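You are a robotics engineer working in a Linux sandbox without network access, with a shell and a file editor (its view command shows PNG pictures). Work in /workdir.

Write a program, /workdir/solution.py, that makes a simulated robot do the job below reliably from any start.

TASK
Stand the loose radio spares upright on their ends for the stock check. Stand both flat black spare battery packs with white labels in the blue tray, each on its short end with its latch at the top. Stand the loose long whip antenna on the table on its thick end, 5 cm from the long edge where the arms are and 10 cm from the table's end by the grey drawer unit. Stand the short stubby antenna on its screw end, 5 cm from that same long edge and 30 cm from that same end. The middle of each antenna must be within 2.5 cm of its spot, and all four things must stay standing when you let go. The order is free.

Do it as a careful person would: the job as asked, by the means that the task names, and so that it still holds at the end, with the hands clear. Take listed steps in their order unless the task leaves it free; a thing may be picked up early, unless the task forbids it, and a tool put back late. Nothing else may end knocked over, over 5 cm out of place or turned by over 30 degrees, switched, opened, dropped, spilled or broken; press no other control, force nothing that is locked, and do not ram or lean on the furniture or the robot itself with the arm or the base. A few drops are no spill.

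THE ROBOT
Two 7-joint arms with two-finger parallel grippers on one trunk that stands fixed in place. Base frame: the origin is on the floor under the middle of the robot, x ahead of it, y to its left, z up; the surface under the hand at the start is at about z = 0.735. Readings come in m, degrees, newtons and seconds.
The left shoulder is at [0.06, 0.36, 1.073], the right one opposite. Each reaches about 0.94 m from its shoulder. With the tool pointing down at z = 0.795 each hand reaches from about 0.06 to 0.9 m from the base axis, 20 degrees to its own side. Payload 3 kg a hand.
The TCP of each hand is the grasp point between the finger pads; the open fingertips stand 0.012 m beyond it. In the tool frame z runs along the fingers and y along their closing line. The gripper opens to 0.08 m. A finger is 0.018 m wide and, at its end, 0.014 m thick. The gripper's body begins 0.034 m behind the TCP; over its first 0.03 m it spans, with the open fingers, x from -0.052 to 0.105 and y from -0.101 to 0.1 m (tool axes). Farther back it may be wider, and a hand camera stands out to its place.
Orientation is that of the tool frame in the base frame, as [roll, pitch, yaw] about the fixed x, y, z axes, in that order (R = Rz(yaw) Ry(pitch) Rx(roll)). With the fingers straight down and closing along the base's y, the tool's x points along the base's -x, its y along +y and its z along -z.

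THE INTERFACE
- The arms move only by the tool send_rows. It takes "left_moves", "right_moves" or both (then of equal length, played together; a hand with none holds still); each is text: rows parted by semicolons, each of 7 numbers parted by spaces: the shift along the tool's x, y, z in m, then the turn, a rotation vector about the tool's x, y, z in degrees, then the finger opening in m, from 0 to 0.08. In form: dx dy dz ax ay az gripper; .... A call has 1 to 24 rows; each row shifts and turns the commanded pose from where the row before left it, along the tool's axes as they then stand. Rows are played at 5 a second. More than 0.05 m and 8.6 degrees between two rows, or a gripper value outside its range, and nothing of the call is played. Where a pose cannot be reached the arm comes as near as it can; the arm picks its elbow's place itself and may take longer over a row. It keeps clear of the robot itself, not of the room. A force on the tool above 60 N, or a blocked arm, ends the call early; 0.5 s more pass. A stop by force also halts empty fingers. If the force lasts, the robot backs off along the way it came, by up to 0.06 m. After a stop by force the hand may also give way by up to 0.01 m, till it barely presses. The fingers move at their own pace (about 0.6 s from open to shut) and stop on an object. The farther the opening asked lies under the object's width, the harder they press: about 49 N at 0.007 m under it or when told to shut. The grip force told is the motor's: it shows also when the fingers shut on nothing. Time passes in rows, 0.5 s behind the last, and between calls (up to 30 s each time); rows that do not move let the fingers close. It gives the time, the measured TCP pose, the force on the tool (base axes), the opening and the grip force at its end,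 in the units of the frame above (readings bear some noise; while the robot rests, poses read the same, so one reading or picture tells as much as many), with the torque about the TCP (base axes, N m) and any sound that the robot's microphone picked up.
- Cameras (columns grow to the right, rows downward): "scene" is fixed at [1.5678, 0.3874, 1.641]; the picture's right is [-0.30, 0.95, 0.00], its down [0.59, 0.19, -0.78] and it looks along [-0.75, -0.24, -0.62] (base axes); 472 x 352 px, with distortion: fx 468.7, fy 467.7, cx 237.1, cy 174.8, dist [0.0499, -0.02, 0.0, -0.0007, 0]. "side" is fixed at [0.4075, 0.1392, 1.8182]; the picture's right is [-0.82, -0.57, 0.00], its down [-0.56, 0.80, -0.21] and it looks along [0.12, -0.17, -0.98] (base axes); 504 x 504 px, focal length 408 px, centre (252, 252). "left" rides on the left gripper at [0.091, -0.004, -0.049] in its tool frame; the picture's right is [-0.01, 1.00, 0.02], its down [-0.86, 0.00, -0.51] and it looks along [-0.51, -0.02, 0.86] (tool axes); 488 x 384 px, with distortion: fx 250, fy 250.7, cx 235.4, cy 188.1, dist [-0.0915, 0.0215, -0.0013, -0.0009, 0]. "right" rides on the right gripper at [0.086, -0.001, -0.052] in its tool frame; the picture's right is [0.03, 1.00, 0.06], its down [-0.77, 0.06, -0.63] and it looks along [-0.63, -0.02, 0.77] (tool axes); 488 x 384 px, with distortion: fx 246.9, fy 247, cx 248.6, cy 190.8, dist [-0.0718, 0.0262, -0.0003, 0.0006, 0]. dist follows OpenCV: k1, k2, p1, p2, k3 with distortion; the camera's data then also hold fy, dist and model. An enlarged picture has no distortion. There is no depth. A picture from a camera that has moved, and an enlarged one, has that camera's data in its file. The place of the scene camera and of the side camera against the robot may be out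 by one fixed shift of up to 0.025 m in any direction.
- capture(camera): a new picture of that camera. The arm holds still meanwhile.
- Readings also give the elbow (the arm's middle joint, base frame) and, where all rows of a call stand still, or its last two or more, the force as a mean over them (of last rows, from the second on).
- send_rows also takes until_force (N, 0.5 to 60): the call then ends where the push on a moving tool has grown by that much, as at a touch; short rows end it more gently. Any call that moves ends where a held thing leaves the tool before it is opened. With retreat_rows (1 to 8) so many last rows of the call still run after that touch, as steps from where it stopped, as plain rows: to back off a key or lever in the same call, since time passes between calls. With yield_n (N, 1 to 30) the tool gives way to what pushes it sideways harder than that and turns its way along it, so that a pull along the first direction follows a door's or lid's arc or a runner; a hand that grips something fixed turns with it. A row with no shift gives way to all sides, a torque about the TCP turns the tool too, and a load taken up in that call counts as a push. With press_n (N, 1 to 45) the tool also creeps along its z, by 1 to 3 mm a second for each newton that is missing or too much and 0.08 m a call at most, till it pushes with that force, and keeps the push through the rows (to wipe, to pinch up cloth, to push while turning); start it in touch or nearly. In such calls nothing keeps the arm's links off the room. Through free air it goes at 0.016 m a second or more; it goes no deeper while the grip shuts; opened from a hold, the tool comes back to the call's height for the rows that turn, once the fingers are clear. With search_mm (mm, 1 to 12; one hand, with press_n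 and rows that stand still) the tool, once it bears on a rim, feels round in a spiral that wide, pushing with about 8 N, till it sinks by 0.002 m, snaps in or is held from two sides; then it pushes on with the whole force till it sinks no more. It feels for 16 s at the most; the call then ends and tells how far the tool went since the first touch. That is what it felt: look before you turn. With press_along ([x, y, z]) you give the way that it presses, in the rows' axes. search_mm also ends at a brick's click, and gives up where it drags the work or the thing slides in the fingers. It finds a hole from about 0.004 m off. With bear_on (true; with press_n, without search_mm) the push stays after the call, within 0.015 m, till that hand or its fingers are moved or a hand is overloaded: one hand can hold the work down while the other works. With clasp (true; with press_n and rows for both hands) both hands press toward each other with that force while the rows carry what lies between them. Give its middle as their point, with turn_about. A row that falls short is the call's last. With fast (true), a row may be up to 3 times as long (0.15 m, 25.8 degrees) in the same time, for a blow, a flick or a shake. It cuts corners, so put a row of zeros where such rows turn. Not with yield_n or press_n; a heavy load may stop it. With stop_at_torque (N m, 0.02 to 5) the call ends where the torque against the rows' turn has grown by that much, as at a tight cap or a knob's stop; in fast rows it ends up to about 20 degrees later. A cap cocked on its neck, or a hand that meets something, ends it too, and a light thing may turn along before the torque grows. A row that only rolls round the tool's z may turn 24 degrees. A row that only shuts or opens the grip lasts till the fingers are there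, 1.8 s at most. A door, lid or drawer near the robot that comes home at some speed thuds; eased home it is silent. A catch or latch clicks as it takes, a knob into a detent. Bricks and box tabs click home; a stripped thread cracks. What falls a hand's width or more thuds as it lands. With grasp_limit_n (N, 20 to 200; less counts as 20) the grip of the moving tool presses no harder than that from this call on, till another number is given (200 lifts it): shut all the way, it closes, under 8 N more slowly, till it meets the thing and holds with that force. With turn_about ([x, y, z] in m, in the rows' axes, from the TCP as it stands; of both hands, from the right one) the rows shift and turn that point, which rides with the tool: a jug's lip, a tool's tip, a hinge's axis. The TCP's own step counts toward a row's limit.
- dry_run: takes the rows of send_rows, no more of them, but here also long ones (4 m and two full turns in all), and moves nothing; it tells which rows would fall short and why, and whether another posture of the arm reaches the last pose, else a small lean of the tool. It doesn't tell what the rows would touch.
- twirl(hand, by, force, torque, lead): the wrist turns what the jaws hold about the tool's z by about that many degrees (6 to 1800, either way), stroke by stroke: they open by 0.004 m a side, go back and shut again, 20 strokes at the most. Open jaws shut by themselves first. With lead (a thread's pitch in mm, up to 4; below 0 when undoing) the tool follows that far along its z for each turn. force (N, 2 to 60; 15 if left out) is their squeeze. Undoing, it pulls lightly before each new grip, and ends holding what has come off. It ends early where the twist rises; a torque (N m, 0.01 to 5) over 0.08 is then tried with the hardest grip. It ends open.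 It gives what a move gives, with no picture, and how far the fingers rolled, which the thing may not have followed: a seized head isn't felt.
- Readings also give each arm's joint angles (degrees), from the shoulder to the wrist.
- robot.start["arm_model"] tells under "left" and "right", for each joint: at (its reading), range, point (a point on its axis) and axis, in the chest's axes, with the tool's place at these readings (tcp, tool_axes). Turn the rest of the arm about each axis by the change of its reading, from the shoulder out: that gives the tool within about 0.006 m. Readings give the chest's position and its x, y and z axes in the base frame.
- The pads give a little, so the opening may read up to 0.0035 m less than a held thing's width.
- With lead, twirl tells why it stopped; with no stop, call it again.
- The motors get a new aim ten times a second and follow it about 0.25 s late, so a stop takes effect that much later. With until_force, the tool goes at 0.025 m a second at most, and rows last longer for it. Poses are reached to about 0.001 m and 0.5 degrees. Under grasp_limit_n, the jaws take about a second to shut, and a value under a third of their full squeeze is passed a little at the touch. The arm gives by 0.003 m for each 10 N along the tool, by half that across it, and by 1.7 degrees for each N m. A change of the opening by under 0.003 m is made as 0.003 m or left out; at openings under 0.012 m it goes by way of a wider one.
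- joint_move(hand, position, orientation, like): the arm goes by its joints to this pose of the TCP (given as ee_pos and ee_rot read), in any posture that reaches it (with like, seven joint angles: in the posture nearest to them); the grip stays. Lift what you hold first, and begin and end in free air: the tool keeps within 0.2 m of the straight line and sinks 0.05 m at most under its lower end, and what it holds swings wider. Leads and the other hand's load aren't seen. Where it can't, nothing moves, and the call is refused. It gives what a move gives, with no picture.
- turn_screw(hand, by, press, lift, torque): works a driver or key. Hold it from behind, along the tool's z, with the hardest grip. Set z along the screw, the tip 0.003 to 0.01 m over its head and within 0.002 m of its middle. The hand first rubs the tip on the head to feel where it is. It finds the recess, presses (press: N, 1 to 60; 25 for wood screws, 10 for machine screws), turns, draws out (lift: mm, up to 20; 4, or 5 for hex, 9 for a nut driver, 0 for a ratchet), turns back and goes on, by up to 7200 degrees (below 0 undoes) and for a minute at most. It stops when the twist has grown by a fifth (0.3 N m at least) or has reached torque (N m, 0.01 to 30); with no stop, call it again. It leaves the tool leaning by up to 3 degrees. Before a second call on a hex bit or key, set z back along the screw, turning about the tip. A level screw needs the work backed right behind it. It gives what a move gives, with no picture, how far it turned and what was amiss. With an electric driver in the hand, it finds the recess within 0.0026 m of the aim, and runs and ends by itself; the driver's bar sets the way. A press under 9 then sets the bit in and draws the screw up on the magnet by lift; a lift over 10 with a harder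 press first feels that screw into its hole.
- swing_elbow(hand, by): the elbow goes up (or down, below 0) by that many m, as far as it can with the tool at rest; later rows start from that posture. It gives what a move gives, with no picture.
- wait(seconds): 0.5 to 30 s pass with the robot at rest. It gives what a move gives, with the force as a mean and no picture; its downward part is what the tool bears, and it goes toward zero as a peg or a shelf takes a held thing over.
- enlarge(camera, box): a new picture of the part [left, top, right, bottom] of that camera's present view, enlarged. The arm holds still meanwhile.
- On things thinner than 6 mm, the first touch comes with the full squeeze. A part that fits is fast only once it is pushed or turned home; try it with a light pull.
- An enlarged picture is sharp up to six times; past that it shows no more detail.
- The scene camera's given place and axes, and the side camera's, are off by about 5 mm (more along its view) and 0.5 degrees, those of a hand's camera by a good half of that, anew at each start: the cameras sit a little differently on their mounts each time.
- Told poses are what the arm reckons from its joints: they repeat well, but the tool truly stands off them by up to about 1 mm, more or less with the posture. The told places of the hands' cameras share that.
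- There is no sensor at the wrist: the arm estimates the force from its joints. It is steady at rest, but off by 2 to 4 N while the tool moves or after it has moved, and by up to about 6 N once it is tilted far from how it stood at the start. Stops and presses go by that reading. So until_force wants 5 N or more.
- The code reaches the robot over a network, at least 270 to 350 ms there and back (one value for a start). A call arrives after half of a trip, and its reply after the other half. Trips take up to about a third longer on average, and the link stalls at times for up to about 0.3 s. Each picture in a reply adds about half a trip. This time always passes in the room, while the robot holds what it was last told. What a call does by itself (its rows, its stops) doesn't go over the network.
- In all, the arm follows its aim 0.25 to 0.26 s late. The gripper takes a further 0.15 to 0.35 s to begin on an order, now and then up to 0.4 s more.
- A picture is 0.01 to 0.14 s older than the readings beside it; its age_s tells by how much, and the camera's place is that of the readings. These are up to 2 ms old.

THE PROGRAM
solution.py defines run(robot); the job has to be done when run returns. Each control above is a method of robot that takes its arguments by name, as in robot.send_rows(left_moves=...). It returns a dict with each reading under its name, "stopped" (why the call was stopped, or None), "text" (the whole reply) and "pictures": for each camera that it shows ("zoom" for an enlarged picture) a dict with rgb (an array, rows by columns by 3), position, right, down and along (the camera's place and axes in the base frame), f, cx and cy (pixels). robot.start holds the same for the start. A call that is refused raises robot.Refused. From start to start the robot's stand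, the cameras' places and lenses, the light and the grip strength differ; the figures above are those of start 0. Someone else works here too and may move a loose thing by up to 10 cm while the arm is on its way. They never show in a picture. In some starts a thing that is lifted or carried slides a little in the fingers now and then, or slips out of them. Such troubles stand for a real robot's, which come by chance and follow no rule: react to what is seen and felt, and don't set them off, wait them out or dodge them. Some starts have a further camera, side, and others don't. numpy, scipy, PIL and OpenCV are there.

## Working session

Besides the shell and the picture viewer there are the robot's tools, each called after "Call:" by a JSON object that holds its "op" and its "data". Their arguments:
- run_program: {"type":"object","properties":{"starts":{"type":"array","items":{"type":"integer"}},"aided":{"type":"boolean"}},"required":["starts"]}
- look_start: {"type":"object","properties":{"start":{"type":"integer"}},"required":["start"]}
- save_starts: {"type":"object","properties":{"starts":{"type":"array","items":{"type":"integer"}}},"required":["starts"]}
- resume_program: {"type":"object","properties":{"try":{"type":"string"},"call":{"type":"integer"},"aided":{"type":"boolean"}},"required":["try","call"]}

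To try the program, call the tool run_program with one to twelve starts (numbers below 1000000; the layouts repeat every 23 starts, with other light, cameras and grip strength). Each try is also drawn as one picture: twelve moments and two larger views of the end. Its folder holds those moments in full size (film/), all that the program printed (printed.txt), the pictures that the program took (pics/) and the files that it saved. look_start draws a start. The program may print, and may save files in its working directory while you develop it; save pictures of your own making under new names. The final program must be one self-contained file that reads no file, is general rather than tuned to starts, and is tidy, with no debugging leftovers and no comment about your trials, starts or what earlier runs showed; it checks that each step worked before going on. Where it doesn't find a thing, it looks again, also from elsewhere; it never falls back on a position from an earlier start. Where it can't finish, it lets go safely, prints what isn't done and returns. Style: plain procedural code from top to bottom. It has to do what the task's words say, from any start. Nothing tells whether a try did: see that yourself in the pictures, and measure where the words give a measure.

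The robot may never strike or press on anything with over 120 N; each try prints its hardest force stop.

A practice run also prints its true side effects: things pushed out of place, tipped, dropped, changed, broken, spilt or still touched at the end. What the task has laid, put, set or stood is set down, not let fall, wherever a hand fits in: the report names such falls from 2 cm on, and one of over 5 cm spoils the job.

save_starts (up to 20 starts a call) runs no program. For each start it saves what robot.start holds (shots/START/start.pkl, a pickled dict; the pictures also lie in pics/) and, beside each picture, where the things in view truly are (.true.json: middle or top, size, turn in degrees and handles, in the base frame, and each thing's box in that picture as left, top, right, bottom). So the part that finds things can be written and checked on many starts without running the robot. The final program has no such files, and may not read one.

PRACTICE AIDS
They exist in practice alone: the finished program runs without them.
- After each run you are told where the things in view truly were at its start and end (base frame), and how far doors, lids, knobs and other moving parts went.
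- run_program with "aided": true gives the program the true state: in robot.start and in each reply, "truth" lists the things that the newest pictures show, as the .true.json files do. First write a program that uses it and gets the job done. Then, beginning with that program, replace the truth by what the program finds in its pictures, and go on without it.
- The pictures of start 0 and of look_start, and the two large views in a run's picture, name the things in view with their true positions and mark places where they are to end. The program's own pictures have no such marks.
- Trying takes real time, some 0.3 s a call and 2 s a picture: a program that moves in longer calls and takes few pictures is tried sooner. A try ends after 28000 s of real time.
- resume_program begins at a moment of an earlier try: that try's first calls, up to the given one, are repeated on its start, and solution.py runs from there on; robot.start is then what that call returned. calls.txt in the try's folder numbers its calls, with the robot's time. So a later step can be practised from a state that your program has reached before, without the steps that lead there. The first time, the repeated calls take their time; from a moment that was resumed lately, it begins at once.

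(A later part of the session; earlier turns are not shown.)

```bash
cd /workdir && cat dev/motion.py dev/job.py
```

```text
# ---------------------------------------------------------------- moving

def command(world, control, **arguments):
    reply = getattr(world["robot"], control)(**arguments)
    world["now"] = {**world["now"], **reply}
    return reply


def rows_through(pos, rot, poses, opening, step, degrees=7):
    """Rows that lead from a pose through the poses; none shifts by more than step or turns by more than degrees."""
    rows = []
    for goal_pos, goal_rot in poses:
        spin = Rotation.from_matrix(rot.T @ goal_rot).as_rotvec()
        count = int(np.ceil(max(np.linalg.norm(goal_pos - pos) / step, np.degrees(np.linalg.norm(spin)) / degrees, 1)))
        shift = (goal_pos - pos) / count
        for _ in range(count):
            rows.append(" ".join(f"{x:.5f}" for x in [*(rot.T @ shift), *np.degrees(spin / count), opening]))
            rot = rot @ Rotation.from_rotvec(spin / count).as_matrix()
        pos = goal_pos
    return rows


def glide(world, hand, poses, opening, step=0.025, **options):
    """Moves the tool through the poses; tells whether it went without a stop."""
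    rows = rows_through(*tool_pose(world, hand), poses, opening, step)
    for first in range(0, len(rows), 24):
        if command(world, "send_rows", **{hand + "_moves": ";".join(rows[first:first + 24])}, **options)["stopped"]:
            return False
    return True


def shift_tool(world, hand, by, opening, step=0.025, **options):
    pos, rot = tool_pose(world, hand)
    return glide(world, hand, [(pos + by, rot)], opening, step, **options)


def touch_down(world, hand, depth, opening):
    """Lowers the tool slowly till it bears on something, and feels again to be sure; tells whether it does."""
    lowest, last = tool_pose(world, hand)[0][2] - depth, np.inf
    for _ in range(5):
        height = tool_pose(world, hand)[0][2]
        if last - height < 0.001:
            return True
        if shift_tool(world, hand, (lowest - height) * UP, opening, 0.0008, until_force=6):
            return False
        last = height
        lowest = min(lowest, tool_pose(world, hand)[0][2] - 0.005)
    return True


def set_fingers(world, hand, opening, rows=1):
    command(world, "send_rows", **{hand + "_moves": ";".join([f"0 0 0 0 0 0 {opening:.4f}"] * rows)})
    return world["now"][hand + "_width"]


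def joint_route(world, hand, goal):
    """Postures that lead clear of everything to the goal, found by joining random postures; None if there are none."""
    arm, boxes, other_q = world["arms"][hand], obstacles(world), joints(world, other_hand(hand))
    ends = np.array([joints(world, hand)[0], goal])

    def gaps(q):
        pos, rot, _, _ = forward(arm, q)
        fingers = room_gap(world, boxes, *finger_balls(pos, rot, world["now"][hand + "_width"]))
        return np.minimum(posture_gap(world, boxes, hand, q, other_q), fingers), pos

    def efforts(a, b):
        q = (a[:, None] + np.linspace(0, 1, 24)[:, None] * (b - a)[:, None]).reshape(-1, 7)
        gap, pos = gaps(q)
        needed = np.minimum(0.035, (end_gaps - 0.003 + 0.04 * cdist(q, ends)).min(1))
        strides = np.linalg.norm(np.diff(pos.reshape(len(a), -1, 3), axis=1), axis=2)
        clear = (gap > needed).reshape(len(a), -1).all(1) & (strides.max(1) < 0.05)
        return np.where(clear, 0.3 + np.linalg.norm(b - a, axis=1) + 3 * strides.sum(1), 0)

    end_gaps = gaps(ends)[0]
    if efforts(ends[:1], ends[1:])[0]:
        return [goal]
    pos, rot, _, _ = forward(arm, ends)
    nodes = np.vstack([ends, inverse(arm, ends, pos + 0.1 * UP, rot, 8)[0], world["rest"][hand]])
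    rng = np.random.default_rng(0)
    for count in (12, 40, 80):
        mix = rng.dirichlet([0.3] * 5, count) @ nodes[:5] + rng.normal(size=(count, 7)) * rng.uniform(0.05, 0.6, (count, 1))
        nodes = np.vstack([nodes[:5], mix[(joint_room(arm, mix) > 3) & (gaps(mix)[0] > 0.02)]])
        pairs = np.transpose(np.triu_indices(len(nodes), 1))
        graph = np.zeros((len(nodes),) * 2)
        for some in np.array_split(pairs, len(pairs) // 150 + 1):
            graph[tuple(some.T)] = efforts(nodes[some[:, 0]], nodes[some[:, 1]])
        previous = dijkstra(graph, directed=False, indices=0, return_predecessors=True)[1]
        route, k = [], 1
        while previous[k] >= 0:
            route, k = [nodes[k]] + route, previous[k]
        if route:
            return route
    return None


def go_to_posture(world, hand, goal):
    """Takes the empty hand to a posture in short joint moves; tells whether it arrived."""
    arm, q = world["arms"][hand], joints(world, hand)[0]
    if np.abs(arm_balls(world, hand, q[None])[0] - arm_balls(world, hand, goal[None])[0]).max() < 0.015:
        return True
    for via in joint_route(world, hand, goal) or []:
        for q in np.linspace(q, via, int(np.abs(via - q).max() / np.radians(50)) + 2)[1:]:
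            pos, rot, _, _ = forward(arm, q[None])
            try:
                reply = command(world, "joint_move", hand=hand, position=pos[0].tolist(), like=np.degrees(q).tolist(),
                                orientation=Rotation.from_matrix(rot[0]).as_euler("xyz", degrees=True).tolist())
            except world["robot"].Refused:
                return False
            if reply["stopped"]:
                return False
    return np.allclose(q, goal)


def park(world, hand):
    return go_to_posture(world, hand, world["rest"][hand][0])


def reach_for(world, pos, rot, costs, busy=None):
    """Brings a hand to the start of the cheapest of some tool paths; returns it, or None. A busy hand stays put."""
    boxes, choices = obstacles(world), []
    costs = np.where(room_gap(world, boxes, *finger_balls(pos[:, 0], rot[:, 0], 0.08)) > 0.04, costs, np.inf)
    for hand in [other_hand(busy)] if busy else HANDS:
        q, index = postures(world["arms"][hand], pos[:, 0], rot[:, 0], 5)
        other_q = joints(world, busy) if busy else world["rest"][other_hand(hand)]
        cost = costs[index] + 3 * follow(world, boxes, hand, q, pos[index], rot[index], other_q)
        cost += 0.15 * np.linalg.norm(q - joints(world, hand), axis=1) + 0.1 * np.sum((q - world["rest"][hand])[:, [0, 2, 4]] ** 2, 1)
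        choices += [(cost[i], hand, q[i]) for i in np.argsort(cost)[:24:8] if np.isfinite(cost[i])]
    for _, hand, q in sorted(choices, key=lambda choice: choice[0]):
        if not busy:
            park(world, other_hand(hand))
        if go_to_posture(world, hand, q):
            set_fingers(world, hand, 0.08)
            return hand
    return None


def look_at(world, point, distance, slant, headings=range(0, 360, 30), busy=None):
    """Aims a hand's camera at a point, at least slant degrees off straight down; returns the hand, or None."""
    place = np.mean([camera_mount(world, hand)[0] for hand in HANDS], 0)
    _, down, along = np.mean([camera_mount(world, hand)[1] for hand in HANDS], 0)
    ray = unit(along - 0.1 * down)
    heading, more, farther = np.reshape(np.meshgrid(headings, (0, 13, 26), (1, 1.25, 1.6)), (3, -1))
    rot = np.array([pointing_down(h) @ turn([0, 1, 0], np.degrees(np.arccos(ray[2])) - slant - m) for h, m in zip(heading, more)])
    pos = point - rot @ place - (rot @ ray) * distance * farther[:, None]
    return reach_for(world, pos[:, None], rot[:, None], (more / 25) ** 2 + 3 * (farther - 1), busy)


# ---------------------------------------------------------------- handling a thing

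PLUMB = {"battery": 2.0, "stubby": 2.5, "whip": 1.3}


def holds(world, hand, thing):
    if world["now"][hand + "_grasp_force"] < 10:
        set_fingers(world, hand, 0, 2)
    low, high = (0.85, 1.15) if thing["kind"] == "battery" else (0.2, 1.2)
    return low < world["now"][hand + "_width"] / thing["width"] < high


def into_tool(world, hand, thing):
    pos, rot = tool_pose(world, hand)
    return {**thing, "foot": (thing["foot"] - pos) @ rot, "axes": rot.T @ thing["axes"]}


def out_of_tool(world, hand, held):
    pos, rot = tool_pose(world, hand)
    return {**held, "foot": pos + rot @ held["foot"], "axes": rot @ held["axes"]}


def give_up(world, move):
    world["failed"][move["hand"]].append((move["posture"], move["rot"][-1]))


def approach(world, thing, move):
    """Brings the hand near the thing and fits the move to where it is seen from there; None if it no longer does."""
    hand, planned = move["hand"], move["thing"]
    thing.update(planned)
    park(world, other_hand(hand))
    if not (go_to_posture(world, hand, move["posture"]) and glide(world, hand, [(move["pos"][0], move["rot"][0])], 0.08)):
        return give_up(world, move)
    if not look_for(world, hand, thing):
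        return None
    turned = wrap(lying_heading(thing) - lying_heading(planned))
    if np.linalg.norm(middle_of(thing) - middle_of(planned)) > 0.02 or abs(turned) > 15:
        return None
    move = {**move, **make_move(world, thing, move["style"], move["target"], move["swing"] - turned, move["upright"], 0)}
    boxes = obstacles(world, thing)
    cost = follow(world, boxes, hand, joints(world, hand), move["pos"][None], move["rot"][None], joints(world, other_hand(hand)), 0)
    rows = rows_through(*tool_pose(world, hand), zip(move["pos"], move["rot"]), opening_for(thing), 1, 90)
    if (np.isinf(cost + hand_costs(world, boxes, thing, [move], 0))[0]
            or hand + " hand would fall short" in world["robot"].dry_run(**{hand + "_moves": ";".join(rows)})):
        return give_up(world, move)
    return move


def grasp(world, thing, move):
    """Closes the fingers on the thing, watching on the way that it stays put; tells whether they hold it."""
    hand, opening, (near, at), rot = move["hand"], opening_for(thing), move["pos"][:2], move["rot"][1]
    glide(world, hand, [(near, rot)], opening)
    going = glide(world, hand, [(at + 0.4 * (near - at), rot)], opening, 0.005, until_force=10) and still_there(world, hand, thing)
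    if going:
        going = glide(world, hand, [(at + 0.004 * UP * (not is_upright(thing)), rot)], opening, 0.003, until_force=8)
        if not going:
            give_up(world, move)
    if going and not is_upright(thing) and not shift_tool(world, hand, -0.009 * UP, opening, 0.0008, until_force=6):
        shift_tool(world, hand, 0.001 * UP, opening)
    if going and still_there(world, hand, thing):
        set_fingers(world, hand, 0, 2)
        if holds(world, hand, thing):
            return True
        set_fingers(world, hand, opening)
    glide(world, hand, [(near, rot)], opening, 0.015)
    look_for(world, hand, thing)
    return False


def seen_in_hand(world, hand, held):
    """The held thing's pose in the tool's axes as the hand's own camera sees it; None if it is not made out."""
    expected = out_of_tool(world, hand, held)
    picture = take_picture(world, hand, surroundings(expected, 0.02))
    picture.update(seen=picture["seen"] - cv2.erode(picture["tray"], np.ones((17, 17))), bare=picture["table"])
    best = fit(picture, expected, HELD if held["kind"] == "battery" else SLID)
    for freedom, tilts in ((SLID, [0]), (HELD, (-24, -12, 0, 12, 24))):
        if freedom is SLID or best["match"] < 0.85 * held["match"]:
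            other = best_of(fit(picture, shifted(expected, slide * UP, tilt), freedom)
                            for slide in (-0.028, -0.021, -0.014, -0.007, 0, 0.007, 0.014) for tilt in tilts)
            best = other if other["match"] > best["match"] + 0.04 else best
    return {**into_tool(world, hand, best), "match": held["match"]} if best["match"] > 0.38 else None


def seen_from_side(world, hand, held):
    """A held antenna's pose with its lean towards the hand as another camera sees it; None if none can."""
    expected = out_of_tool(world, hand, held)
    middle, across = middle_of(expected), expected["axes"][:, 0]
    headings = heading_of(expected["axes"][:, 1]) + np.array([45, 65, 85, 110, -45, -65, -85, -110])
    for camera in ("scene", other_hand(hand)):
        if camera != "scene" and not look_at(world, middle, 0.42, 45, headings, hand):
            break
        if abs(unit((middle - camera_now(world, camera)["position"]) * [1, 1, 0]) @ across) < 0.6:
            continue
        picture = take_picture(world, camera, surroundings(expected, 0.045))
        picture["seen"] = np.ones_like(picture["seen"])
        shifts = level_grid(np.zeros(3), 0.045, 0.003).reshape(-1, 3) @ [picture[key] for key in ("right", "down", "along")]
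        models = [shifted(expected, 0, tilt) for tilt in np.arange(-15, 16, 2.5)]
        best = best_of(fit(picture, model, SIDEWAYS) for model in likely_poses(picture, models, shifts)[:3])
        if best["match"] > 0.5:
            tilt = -np.degrees(np.arcsin(best["axes"][:, 2] @ expected["axes"][:, 1]))
            return shifted(held, 0, tilt, -held["foot"] @ held["axes"][:, 2] / held["length"])
    return None


def stand_plumb(world, thing, move, held):
    """Sets the held thing on its foot and rights it; returns its pose in the tool once it stands so, else None."""
    hand, boxes = move["hand"], obstacles(world, thing)
    held = seen_in_hand(world, hand, held) or held
    for attempt in range(4):
        rot = move["axes"][-1] @ held["axes"].T
        pos = move["target"] - rot @ held["foot"]
        over = pos + max(tool_pose(world, hand)[0][2] - pos[2], 0.008) * UP
        if not holds(world, hand, thing) or room_gap(world, boxes, *hand_balls(pos[None], rot[None]))[0] < 0:
            return None
        if glide(world, hand, [(over, rot)], 0, 0.005, until_force=10):
            glide(world, hand, [(pos + 0.006 * UP, rot)], 0, 0.0025, until_force=7)
        touched = holds(world, hand, thing) and touch_down(world, hand, tool_pose(world, hand)[0][2] - pos[2] + 0.012, 0)
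        seen = seen_in_hand(world, hand, held)
        if touched and thing["kind"] != "battery":
            thing.update(out_of_tool(world, hand, seen or held))
            seen = seen_from_side(world, hand, seen or held) or seen
        held = seen or held
        pose = out_of_tool(world, hand, held)
        lean = np.degrees(np.arccos(min(pose["axes"][2, 2], 1)))
        if (touched and holds(world, hand, thing) and lean < PLUMB[thing["kind"]] * (1 + attempt / 4)
                and (abs(pose["foot"][2] - move["target"][2]) < 0.008 or seen and move["style"][2] < 0)):
            return held
        shift_tool(world, hand, 0.006 * UP, 0, 0.003)
    return None


def let_go(world, hand, thing, held):
    """Opens the fingers gently, draws the hand back and looks where the thing has ended."""
    thing.update(out_of_tool(world, hand, held))
    park(world, other_hand(hand))
    opening, (pos, rot) = opening_for(thing), tool_pose(world, hand)
    set_fingers(world, hand, min(world["now"][hand + "_width"] + 0.008, 0.08), 3)
    set_fingers(world, hand, opening)
    back = -0.06 * rot[:, 2] if is_upright(thing) else 0.04 * UP
    glide(world, hand, [(pos + back, rot), (pos + back + 0.05 * UP, rot)], opening, 0.012)
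    set_fingers(world, hand, 0.08, 3)
    look_for(world, hand, thing)


def lay_back(world, thing, move):
    """Takes a held thing back along its way and lowers it where it came from."""
    hand, (pos, rot) = move["hand"], tool_pose(world, move["hand"])
    apart = np.linalg.norm(move["pos"][2:-3] - pos, axis=1) + 0.1 * np.linalg.norm(move["rot"][2:-3] - rot, axis=(1, 2))
    way = [(move["pos"][k] + 0.012 * UP, move["rot"][k]) for k in range(2 + np.argmin(apart), 1, -1)]
    shift_tool(world, hand, max(way[0][0][2] - pos[2], 0.002) * UP, 0, 0.01)
    if glide(world, hand, way, 0, until_force=15) or holds(world, hand, thing):
        shift_tool(world, hand, -0.1 * UP, 0, 0.002, until_force=7)


def make(world, thing, move):
    """Makes a move as far as it goes; afterwards the hand is empty and the thing is where it was seen, or not found."""
    move = approach(world, thing, move)
    if not move or not grasp(world, thing, move):
        return
    hand = move["hand"]
    if move["upright"]:
        gripped = fit(take_picture(world, hand, surroundings(thing, 0.02)), thing, STANDING if is_upright(thing) else LYING, 0.008)
        thing.update(gripped if gripped["match"] > 0.4 else {})
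    held = into_tool(world, hand, thing)
    arrived = glide(world, hand, zip(move["pos"][2:-3], move["rot"][2:-3]), 0) and holds(world, hand, thing)
    if arrived and move["upright"]:
        standing = stand_plumb(world, thing, move, held)
        arrived, held = standing is not None, standing or held
    elif arrived and glide(world, hand, [(move["pos"][-3] + 0.005 * UP, move["rot"][-3])], 0, 0.003, until_force=8):
        shift_tool(world, hand, -0.012 * UP, 0, 0.001, until_force=6)
    if not arrived and holds(world, hand, thing):
        give_up(world, move)
        park(world, other_hand(hand))
        lay_back(world, thing, move)
    let_go(world, hand, thing, held)


def slide_clear(world, thing):
    """Slides a lying thing that is hemmed in towards more room with a fingertip's push on top; tells whether it tried."""
    boxes, middle = obstacles(world, thing), middle_of(thing)
    shifts = np.array([far * level(heading) for heading in range(0, 360, 15) for far in (0.025, 0.045, 0.07)])
    points = body_points(thing) + np.linspace(0, 1, 6)[:, None, None, None] * shifts[:, None]
    gaps = clutter_gap(world, boxes, points.reshape(-1, 1, 3), 0).reshape(points.shape[:3])
    crowding = (np.maximum(1 - gaps / 0.06, 0) ** 4).mean(2)
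    inside = ((middle + shifts - world["corner"]) @ world["table_axes"])[:, :2].min(1) > 0.06
    gain = (crowding[0] - crowding[-1] - 0.1 * np.linalg.norm(shifts, axis=1)) * inside * (np.diff(crowding, axis=0).max(0) < 0.005)
    if is_upright(thing) or gain.max() <= 0:
        return False
    shift, top = shifts[gain.argmax()], middle + (thing["thickness"] / 2 + 0.012) * UP
    rot = np.array([[pointing_down(lying_heading(thing) + by) @ turn([0, 1, 0], lean)] * 3
                    for by in range(0, 360, 30) for lean in (0, -15, 15)])
    pos = np.tile([top + 0.08 * UP, top, top + shift], (len(rot), 1, 1))
    room = clutter_gap(world, boxes, *finger_balls(pos[:, 1], rot[:, 1], 0))
    hand = reach_for(world, pos, rot, 30 * (1 + rot[:, 0, 2, 2]) + 500 * np.maximum(0.005 - room, 0))
    if not hand:
        return False
    if look_for(world, hand, thing) and np.linalg.norm(middle_of(thing) - middle) < 0.015:
        set_fingers(world, hand, 0)
        shift_tool(world, hand, (middle_of(thing) - middle) * [1, 1, 0] - 0.055 * UP, 0, 0.005, until_force=8)
        if touch_down(world, hand, 0.032, 0):
            shift_tool(world, hand, shift, 0, 0.004, press_n=7)
        shift_tool(world, hand, 0.08 * UP, 0, 0.015)
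        set_fingers(world, hand, 0.08)
        thing["foot"] = thing["foot"] + shift
        look_for(world, hand, thing)
    return True


# ---------------------------------------------------------------- the job

def is_done(world, thing):
    if not (thing["found"] and is_upright(thing)):
        return False
    if thing["kind"] == "battery":
        return tray_margin(world, thing["foot"]) > 0.01
    return np.linalg.norm((thing["foot"] - table_point(world, *SPOTS[thing["kind"]]))[:2]) < 0.013


def stand_up(world, thing):
    """Works at a thing till it is seen standing in its place, or till that seems hopeless for now."""
    for _ in range(12):
        if not (thing["found"] or find(world, thing)) or is_done(world, thing):
            return
        move = plan_move(world, thing, 100) or plan_move(world, thing, 300)
        if move:
            make(world, thing, move)
        elif not slide_clear(world, thing):
            return


def do_job(world):
    if not place_table(world, 0.735) or not any(measure_table(world) for _ in range(3)):
        print("The table's corner and the tray were not found.")
        return
    for _ in range(4):
        survey(world)
        for thing in world["things"]:
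            stand_up(world, thing)
        check_tray(world)
        for thing in reversed(world["things"]):
            find(world, thing)
        if all(is_done(world, thing) for thing in world["things"]):
            return


def run(robot):
    names = (("battery", "a battery pack"), ("battery", "a battery pack"), ("stubby", "the stubby antenna"), ("whip", "the whip antenna"))
    arms = {hand: read_arm(robot.start, hand) for hand in HANDS}
    world = {"robot": robot, "now": robot.start, "arms": arms, "rest": {hand: rest_posture(arms[hand]) for hand in HANDS},
             "random": np.random.default_rng(0), "failed": {hand: [] for hand in HANDS},
             "things": [{"kind": kind, "name": name, "found": False, "face": 1, **nominal_size(kind)} for kind, name in names]}
    do_job(world)
    for hand in HANDS if "clutter" in world else ():
        park(world, hand)
    for thing in world["things"]:
        if not is_done(world, thing):
            print(f"Not done: {thing['name']} is not seen standing in its place.")
```

```bash
cd /workdir && cat dev/pic.py dev/things.py
```

```text
# ---------------------------------------------------------------- pictures

def lens_matrix(picture):
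    return np.array([picture["f"] * np.array(picture["right"]) + picture["cx"] * np.array(picture["along"]),
                     picture.get("fy", picture["f"]) * np.array(picture["down"]) + picture["cy"] * np.array(picture["along"]),
                     picture["along"]]).T


def project(picture, points):
    rays = (points - np.array(picture["position"])) @ lens_matrix(picture)
    return np.clip(rays[..., :2] / np.maximum(rays[..., 2:], 1e-6), -5000, 5000)


def in_picture(picture, pixels, margin=1):
    return np.all((pixels >= margin) & (pixels <= np.array(picture["rgb"].shape[1::-1]) - 1 - margin), -1)


def sample(image, pixels):
    return cv2.remap(image, pixels.astype(np.float32), None, cv2.INTER_LINEAR)


def robot_mask(world, picture):
    """The pixels that the arms and their fingers may cover."""
    mask = np.zeros(picture["rgb"].shape[:2], np.uint8)
    angles = np.linspace(0, 2 * np.pi, 16, endpoint=False)[:, None]
    for hand in HANDS:
        pos, rot = tool_pose(world, hand)
        body = arm_balls(world, hand, joints(world, hand))
        fingers = finger_balls(pos[None], rot[None], world["now"][hand + "_width"])
        for centre, radius in zip([*body[0][0], *fingers[0][0]], [*body[1], *(fingers[1] + 0.004)]):
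            ray = centre - picture["position"]
            if ray @ picture["along"] > 1.1 * radius:
                a = unit(np.cross(ray, picture["down"]))
                ring = centre + radius * (np.cos(angles) * a + np.sin(angles) * unit(np.cross(ray, a)))
                cv2.fillPoly(mask, [project(picture, ring).astype(np.int32)], 1)
    return mask > 0


def describe(world, picture):
    """Adds to a picture its brightness and where it shows the orange table, the blue tray, either, and not the robot."""
    rgb = cv2.GaussianBlur(picture["rgb"].astype(np.float32), (0, 0), 0.6)
    red, green, blue = np.moveaxis(rgb, 2, 0)
    patches = ndimage.label((red - green > 0.2 * red + 10) & (red - blue > 0.25 * red + 15) & (red > 60))[0]
    table = (patches > 0) & (np.bincount(patches.ravel())[patches] > 800)
    tray = (blue - red > 0.22 * blue + 12) & (blue > 0.95 * green) & (blue > 35)
    lit = table & (red > 0.55 * red[table].sum() / max(table.sum(), 1))
    layers = {"table": table, "tray": tray, "bare": lit | tray, "seen": ~robot_mask(world, picture)}
    return {**picture, "value": rgb.max(2), **{name: (layer & layers["seen"]).astype(np.float32) for name, layer in layers.items()}}


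def take_picture(world, camera, around=None):
    """A new picture without distortion, enlarged to those of the given points that are in view."""
    lens = camera_now(world, camera)
    size = np.array(lens["rgb"].shape[1::-1])
    low, high = 0 * size, size
    if around is not None and in_picture(lens, project(lens, around)).any():
        pixels = np.clip(project(lens, around), 0, size)
        low, high = pixels.min(0), pixels.max(0)
    half = size * np.clip(((high - low) / size).max(), 1 / 6, 1) / 2
    middle = np.clip((low + high) / 2, half, size - half)
    box = np.round([*(middle - half), *(middle + half)]).astype(int).tolist()
    return describe(world, world["robot"].enlarge(camera=camera, box=box)["pictures"]["zoom"])


def camera_mount(world, hand):
    """A hand camera's place and axes (right, down, along) in the tool's axes."""
    start = world["robot"].start
    pos, rot = tool_pose({"now": start}, hand)
    picture = start["pictures"][hand]
    return rot.T @ (picture["position"] - pos), [rot.T @ picture[key] for key in ("right", "down", "along")]


def camera_now(world, camera):
    picture = world["robot"].start["pictures"][camera]
    if camera not in HANDS:
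        return picture
    (pos, rot), (place, axes) = tool_pose(world, camera), camera_mount(world, camera)
    return {**picture, "position": pos + rot @ place, **{k: rot @ a for k, a in zip(("right", "down", "along"), axes)}}


def level_grid(middle, reach, step):
    """Points of a level square around the middle; rows run along y and columns along x."""
    x, y = np.meshgrid(*[np.arange(-reach, reach + step / 2, step)] * 2)
    return middle + np.stack([x, y, 0 * x], -1)


def from_above(picture, layer, grid):
    return sample(picture[layer], project(picture, grid))


# ---------------------------------------------------------------- the table and the tray

def table_point(world, along, inward, above=0.0):
    return world["corner"] + world["table_axes"] @ [along, inward, above]


def find_tray(pictures, height):
    """The tray is the largest well filled blue rectangle on the table; None if there is none."""
    step = 0.003
    grid = level_grid(np.array([0.6, 0.15, height]), 0.9, step)
    blue, other = np.zeros(grid.shape[:2], bool), np.zeros(grid.shape[:2], bool)
    for picture in pictures:
        low, high = project(picture, grid + 0.003 * UP), project(picture, grid + RIM * UP)
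        blue |= (sample(picture["tray"], high) > 0.5) & (sample(picture["table"], low) < 0.5)
        other |= sample(picture["table"], high) > 0.5
    mask = cv2.morphologyEx((blue & ~other).astype(np.uint8), cv2.MORPH_OPEN, np.ones((3, 3)))
    mask = cv2.morphologyEx(mask, cv2.MORPH_CLOSE, np.ones((3, 3)))
    best, best_area = None, 0.02
    for contour in cv2.findContours(mask, cv2.RETR_EXTERNAL, cv2.CHAIN_APPROX_NONE)[0]:
        middle, size, angle = cv2.minAreaRect(contour)
        area, half = cv2.contourArea(contour) * step ** 2, np.array(size) * step / 2
        if area > max(best_area, 0.7 * 4 * half.prod()) and 0.11 < half.max() < 0.18 and half.min() < 0.11:
            along = level(angle + 90 * (size[1] > size[0]))
            best_area, best = area, {"middle": grid[0, 0] + step * np.array([*middle, 0]), "half": np.sort(half)[::-1],
                                     "axes": np.stack([along, np.cross(UP, along), UP], 1)}
    return best


RIM = 0.026


def find_corner(picture, height, tray):
    """The table's corner by the robot, and axes along its long edge, into the table and up; None if unseen."""
    step = 0.003
    grid = level_grid(np.array([0.6, 0.0, height]), 0.8, step)
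    top = np.maximum(from_above(picture, "table", grid), from_above(picture, "tray", grid))
    labels, count = ndimage.label(ndimage.binary_opening(top > 0.5, iterations=2))
    if not count:
        return None
    table = ndimage.binary_fill_holes(labels == 1 + np.argmax(np.bincount(labels.ravel())[1:]))
    sure = (from_above(picture, "seen", grid) > 0.99) & (from_above(picture, "tray", grid) * table < 0.5)
    border = table & ~ndimage.binary_erosion(table) & ndimage.binary_erosion(sure, iterations=4)
    slope = np.gradient(cv2.GaussianBlur(table.astype(np.float32), (0, 0), 3))
    inward = unit(np.stack([slope[1][border], slope[0][border], 1e-9 + 0 * slope[0][border]], 1))
    points, inside = grid[border], grid[table][::20]

    def edge(heading):
        offsets, facing = points @ level(heading), inward @ level(heading) > 0.93
        candidates = offsets[facing & (offsets < np.percentile(inside @ level(heading), 4))]
        if not len(candidates):
            return points[:0]
        best = candidates[np.argmax((np.abs(candidates[:, None] - candidates) < step).sum(1))]
        return points[facing & (np.abs(offsets - best) < 1.5 * step)]

    edges = [edge(heading) for heading in range(360)]
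    found = []
    for heading in range(360):
        a, b = edges[heading], edges[(heading + 90) % 360]
        if min(len(a), len(b)) >= 12:
            spread = np.vstack([a - a.mean(0), np.cross(b - b.mean(0), UP)])
            first = np.cross(np.linalg.svd(spread, full_matrices=False)[2][0], UP)
            first *= np.sign(first @ level(heading))
            second = np.cross(UP, first)
            corner = first * (a.mean(0) @ first) + second * (b.mean(0) @ second) + height * UP
            found.append((np.sqrt(len(a) * len(b)) / (0.1 + corner[:2] @ corner[:2]) ** 2, corner, first, second))
    if not found:
        return None
    _, corner, first, second = max(found, key=lambda f: f[0])
    along, inward = sorted([first, second], key=lambda axis: -(tray["middle"] - corner) @ axis)
    return corner, np.stack([along, inward, UP], 1)


# ---------------------------------------------------------------- the loose things

SIZES = {"battery": (0.0725, 0.0585, 0.0148), "stubby": (0.0935, 0.0162, 0.0162), "whip": (0.218, 0.0162, 0.0162)}
TAPERS = {"stubby": ([0, 0.045, 0.055, 0.07, 0.085, 0.2, 0.35, 0.45, 0.96, 0.97, 1],
                     [0.99, 0.99, 1.025, 1.025, 0.945, 0.915, 0.83, 0.8, 0.717, 0.796, 0.796]),
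          "whip": ([0, 0.015, 0.025, 0.035, 0.1, 0.2, 0.3, 0.45, 0.6, 0.75, 0.95, 0.96, 0.985, 1],
                   [0.99, 0.99, 1.02, 0.97, 0.95, 0.9, 0.79, 0.56, 0.485, 0.445, 0.405, 0.547, 0.54, 0.35])}
ROUNDING, LABEL, LATCH = (0.002, 0.003, 0.005), (0.686, 0.171, 0.858), (0.342, 1.03, 1.153)


def antenna_edges(thing, eye):
    """Rows of point, tangent, outward direction, rounding and the least facing at which the edge shows."""
    length, side, edges = thing["length"], unit(np.cross(UP, eye)), []
    for part in np.linspace(0.01, 0.985, 46):
        radius = np.interp(part, *TAPERS[thing["kind"]]) * thing["width"] / 2
        edges += [(0, 0, part * length, *UP, *(sign * side), radius, 0) for sign in (-1, 1)]
    for part, sign in ((0, -1), (1, 1)):
        radius = np.interp(part, *TAPERS[thing["kind"]]) * thing["width"] / 2 - 0.001
        for heading in heading_of(eye) + np.array([-45, -30, -15, 0, 15, 30, 45, 135, 150, 165, 180, 195, 210, 225]):
            point = radius * level(heading) + (part * length - 0.001 * sign) * UP
            edges.append((*point, *level(heading + 90), *unit(level(heading) + sign * UP), 0.001, 0.7))
    return np.array(edges)


def battery_edges(thing, eye):
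    half = np.array([thing["width"], thing["thickness"], thing["length"]]) / 2
    axes, face, edges = np.eye(3), thing["face"], []
    for k, parts in enumerate((np.linspace(-0.8, 0.8, 12), [0], np.linspace(-0.8, 0.8, 10))):
        for outward in (a * axes[k - 1] + b * axes[k - 2] for a in (-1, 1) for b in (-1, 1)):
            core = outward * (half - ROUNDING[k]) + half[2] * UP
            edges += [(*(core + part * half * axes[k]), *axes[k], *unit(outward), ROUNDING[k], 0.707)
                      for part in parts if not (k == 0 and outward[2] > 0 and abs(part) < 0.45)]
    panels = [(LATCH, -0.8 * face, 1, [axes[0], -axes[0], UP], 4)]
    if face * eye[1] > 0.2 * np.linalg.norm(eye):
        panels.append((LABEL, face, -1, [axes[0], -axes[0], UP, -UP], 10))
    for (wide, low, high), depth, light, sides, count in panels:
        for outward in sides:
            tangent = np.cross(outward, axes[1])
            points = (outward + np.outer(np.linspace(-0.8, 0.8, count), tangent)) * [wide, 0, high - low] + [0, depth, high + low]
            edges += [(*point, *tangent, *(light * outward), 0, 0) for point in points * half]
    return np.array(edges)


def outline(thing, eye):
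    """Points on the edges of a thing that show from the eye, and the way from dark to light at each."""
    eye = (eye - thing["foot"]) @ thing["axes"]
    edges = (battery_edges if thing["kind"] == "battery" else antenna_edges)(thing, eye)
    normals = unit(np.cross(edges[:, 3:6], edges[:, :3] - eye))
    facing = np.sum(normals * edges[:, 6:9], 1)
    normals *= np.sign(facing)[:, None]
    shows = np.abs(facing) > edges[:, 10]
    return (edges[:, :3] + edges[:, 9:10] * normals)[shows] @ thing["axes"].T + thing["foot"], normals[shows] @ thing["axes"].T


def edge_offsets(picture, points, normals, reach):
    """How far along its normal each point is from an edge, whether that edge is a clear one, and whether it is in view."""
    steps = np.linspace(-reach, reach, 25)
    pixels = project(picture, points[:, None] + steps[:, None] * normals[:, None])
    value, rows = ndimage.gaussian_filter1d(sample(picture["value"], pixels), 0.7, axis=1), np.arange(len(points))
    slope, darkest = np.gradient(value, axis=1), ndimage.minimum_filter1d(value, 9, axis=1)
    best = 1 + np.argmax((slope / (darkest + 40) * np.exp(-(steps / reach) ** 2))[:, 1:-1], 1)
    before, peak, after = (slope[rows, best + k] for k in (-1, 0, 1))
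    offset = steps[best] + np.clip((after - before) / np.maximum(2 * (2 * peak - before - after), 1e-6), -1, 1) * reach / 12
    dark, light = value[rows, np.maximum(best - 4, 0)], value[rows, np.minimum(best + 4, 24)]
    in_view = sample(picture["seen"], pixels)[:, 8:17].min(1) > 0.99
    return offset, in_view & (light > 1.35 * dark + 8), in_view


def bare_share(picture, thing):
    """The share of a thing's body in whose place a picture shows the bare table or tray."""
    return sample(cv2.erode(picture["bare"], np.ones((5, 5))), project(picture, body_points(thing))[None]).mean()


def fit(picture, thing, freedom, reach=0.006):
    """Moves and scales a thing's model onto the edges in a picture; its "match" tells how well they agree.

    freedom: how far it may shift (m) and turn (degrees) in its own axes, and grow in length and width."""
    thing, eye = dict(thing), np.array(picture["position"])
    stiffness, moved = 1 / (np.array(freedom) * [1, 1, 1, 0.0175, 0.0175, 0.0175, 1, 1] + 1e-6), np.zeros(8)
    pixel = np.linalg.norm(middle_of(thing) - eye) / picture["f"]
    for span in np.maximum(reach * 0.75 ** np.arange(11), max(0.0015, 3 * pixel)):
        points, normals = outline(thing, eye)
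        offset, clear, in_view = edge_offsets(picture, points, normals, span)
        middle, axes = middle_of(thing), thing["axes"]
        arm, way = (points - middle) @ axes, normals @ axes
        effect = np.column_stack([way, np.cross(arm, way), arm[:, 2] * way[:, 2], np.sum(arm[:, :2] * way[:, :2], 1)])
        change = np.zeros(8)
        for scale in (1, 0.5, 0.25, 0.15):
            weight = clear / np.hypot(1, (offset - effect @ change) / (scale * span)) / (0.25 * span)
            change = np.linalg.lstsq(np.vstack([effect * weight[:, None], np.diag(stiffness)]),
                                     np.concatenate([offset * weight, -moved * stiffness]), rcond=None)[0]
        moved += change
        thing.update(axes=axes @ Rotation.from_rotvec(change[3:6]).as_matrix(), length=thing["length"] * (1 + change[6]),
                     width=thing["width"] * (1 + change[7]), thickness=thing["thickness"] * (1 + change[7]))
        thing["foot"] = middle + axes @ change[:3] - thing["axes"][:, 2] * thing["length"] / 2
    agreement = clear * np.exp(-(offset / (0.0007 + 0.5 * pixel)) ** 2)
    fair_size = np.allclose([thing["length"], thing["width"]], SIZES[thing["kind"]][:2], rtol=0.15)
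    match = agreement.sum() / (8 + max(in_view.sum(), 0.5 * len(points)))
    return {**thing, "match": fair_size * match * (1 - bare_share(picture, thing))}


LYING = (0.02, 0, 0.02, 0, 15, 0, 0.02, 0.02)
LEANING = (0.02, 0.02, 0.02, 20, 15, 20, 0, 0)
STANDING = (0.02, 0.02, 0.001, 0, 0, 15, 0.02, 0.02)
HELD = (0.002, 0.006, 0.02, 15, 3, 2, 0, 0)
SLID = (0.002, 0.001, 0.02, 0, 3, 0, 0, 0)
SIDEWAYS = (0.01, 0.02, 0.02, 15, 0, 0, 0.01, 0.02)


def shifted(thing, by, degrees=0.0, about=0.5):
    """The thing shifted along its own axes and turned about its own x, at that part of its length."""
    axes, pivot = thing["axes"] @ turn([1, 0, 0], degrees), about * thing["length"]
    return {**thing, "axes": axes, "foot": thing["foot"] + thing["axes"] @ (by + pivot * UP) - pivot * axes[:, 2]}


def floor_at(world, point):
    return world["corner"][2] + 0.003 * (tray_margin(world, point) > 0)


def tray_margin(world, point):
    """How far inside the tray's rim a point is."""
    tray = world["tray"]
    return (tray["half"] - np.abs((point - tray["middle"]) @ tray["axes"])[:2]).min()


def is_upright(thing):
    return thing["axes"][2, 2] > 0.8


def nominal_size(kind):
    return dict(zip(("length", "width", "thickness"), SIZES[kind]))


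def resting(world, thing, point, heading, upright):
    """The thing lying or standing with its middle over the point; a lying antenna's thin end sags."""
    thing = {**thing, **nominal_size(thing["kind"])}
    axes = lying_axes(heading) @ turn([1, 0, 0], -90 if upright else 1.05 * (thing["kind"] != "battery"))
    foot = point - axes[:, 2] * thing["length"] / 2
    foot[2] = floor_at(world, point) + thing["thickness"] / 2 * (not upright)
    return {**thing, "foot": foot, "axes": axes}


def lying_heading(thing):
    return heading_of(thing["axes"][:, 0]) - 90


def body_points(thing):
    return thing["foot"] + thing_balls(thing) @ thing["axes"].T


def taken_places(world, thing):
    """Level places that the other things take up, and the robot's own."""
    others = [body_points(other) for other in world["things"] if other is not thing and other["found"]]
    return np.vstack([np.zeros(3), *others])[:, :2]


def surroundings(thing, margin=0.03):
    return np.concatenate([body_points(thing) + margin * way for way in (*np.eye(3), *-np.eye(3))])


def likely_poses(picture, models, shifts):
    """The models, each at that one of the shifts where its outline parts dark from light best; the best first."""
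    brightness = np.log(picture["value"] + 15)
    unexplained = picture["seen"] - picture["bare"]
    found = []
    for model in models:
        points, normals = outline(model, np.array(picture["position"]))
        places = shifts[sample(unexplained, project(picture, shifts + middle_of(model))[None])[0] > 0.5]
        for every in (11, 1) if len(places) else ():
            light, dark = (project(picture, places[:, None] + (points + step * normals)[::every]) for step in (0.003, -0.003))
            contrast = np.clip(sample(brightness, light) - sample(brightness, dark), -0.3, 0.7)
            score = (0.25 + (contrast - 0.25) * sample(picture["seen"], dark)).mean(1)
            places = places[np.argsort(-score)[:40]]
        if len(places):
            found.append((score.max(), {**model, "foot": model["foot"] + places[0]}))
    return [model for _, model in sorted(found, key=lambda pair: -pair[0])]


def best_of(fits):
    return max(fits, key=lambda thing: thing["match"], default={"match": 0})


def settle(world, picture, thing):
    """Fits a thing that rests about where it is said to; if it lies, either way round, and a battery also aslant."""
    middle, heading = middle_of(thing), lying_heading(thing)
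    if is_upright(thing):
        best = fit(picture, resting(world, thing, middle, heading, True), STANDING)
        return {**best, "match": best["match"] * (abs(best["foot"][2] - floor_at(world, middle)) < 0.008)}
    best = best_of(fit(picture, resting(world, thing, middle, heading + by, False), LYING) for by in (0, 180))
    if thing["kind"] == "battery" and best["match"] < 0.8:
        aslant = best_of(fit(picture, fit(picture, model, LEANING), LEANING, 0.003)
                         for model in (thing, resting(world, thing, middle, heading + 180, False)))
        if aslant["axes"][2, 1] < 0.994 and aslant["match"] > best["match"] + 0.08:
            return aslant
    return best


def pick_out(world, picture, thing, point, reach):
    """The best fitting pose of a thing on the table within reach of a point, where no other thing is."""
    places = level_grid(point, reach, 0.004).reshape(-1, 3)
    along, inward, _ = ((places - world["corner"]) @ world["table_axes"]).T
    places = places[(along > 0) & (inward > 0) & (inward < WORK_DEPTH)]
    taken = taken_places(world, thing)
    places = places[cdist(places[:, :2], taken).min(1) > 0.011]
    flat = thing["kind"] == "battery"
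    models = [resting(world, {**thing, "face": face}, point, heading, False)
              for heading in np.arange(0, 360, 0.6 / thing["length"]) for face in ((1, -1) if flat else (1,))]
    models += [resting(world, thing, point, heading, True) for heading in range(0, 360, 12 if flat else 360)]
    fits = [settle(world, picture, model) for model in likely_poses(picture, models, places - point)[:6]] if len(places) else []
    return best_of(pose for pose in fits if cdist([middle_of(pose)[:2]], taken).min() > 0.01)


def look_for(world, hand, thing, point=None):
    """Looks for a thing with a hand's camera as it stands: around a point, or else first where it is expected."""
    best = {"match": 0}
    if point is None:
        point, best = middle_of(thing), settle(world, take_picture(world, hand, surroundings(thing)), thing)
    if best["match"] < 0.7 and camera_now(world, hand)["along"][2] < -0.5:
        rough = pick_out(world, take_picture(world, hand), thing, point, 0.2)
        if rough["match"] > 0.4:
            best = best_of([best, settle(world, take_picture(world, hand, surroundings(rough)), rough)])
    thing.update({**best, "found": True} if best["match"] > 0.55 else {"found": False})
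    return thing["found"]


def find(world, thing):
    """Looks for a thing from several sides: where it was last, then all along the table."""
    views = [(table_point(world, along, 0.2), 0.36, slant) for slant in (0, 35) for along in (0.15, 0.4, 0.65, 0.9)]
    if "foot" in thing:
        facing = lying_heading(thing) + np.array([-50, -25, 0, 25, 50, 130, 155, 180, 205, 230])
        views = [(None, 0.3, 35, facing), (None, 0.3, 0), *views, (None, 0.36, 50)]
    for point, *how in views:
        hand = look_at(world, middle_of(thing) if point is None else point, *how)
        if hand and look_for(world, hand, thing, point):
            return True
    return False


def still_there(world, hand, thing):
    return bare_share(take_picture(world, hand), thing) < 0.1
```

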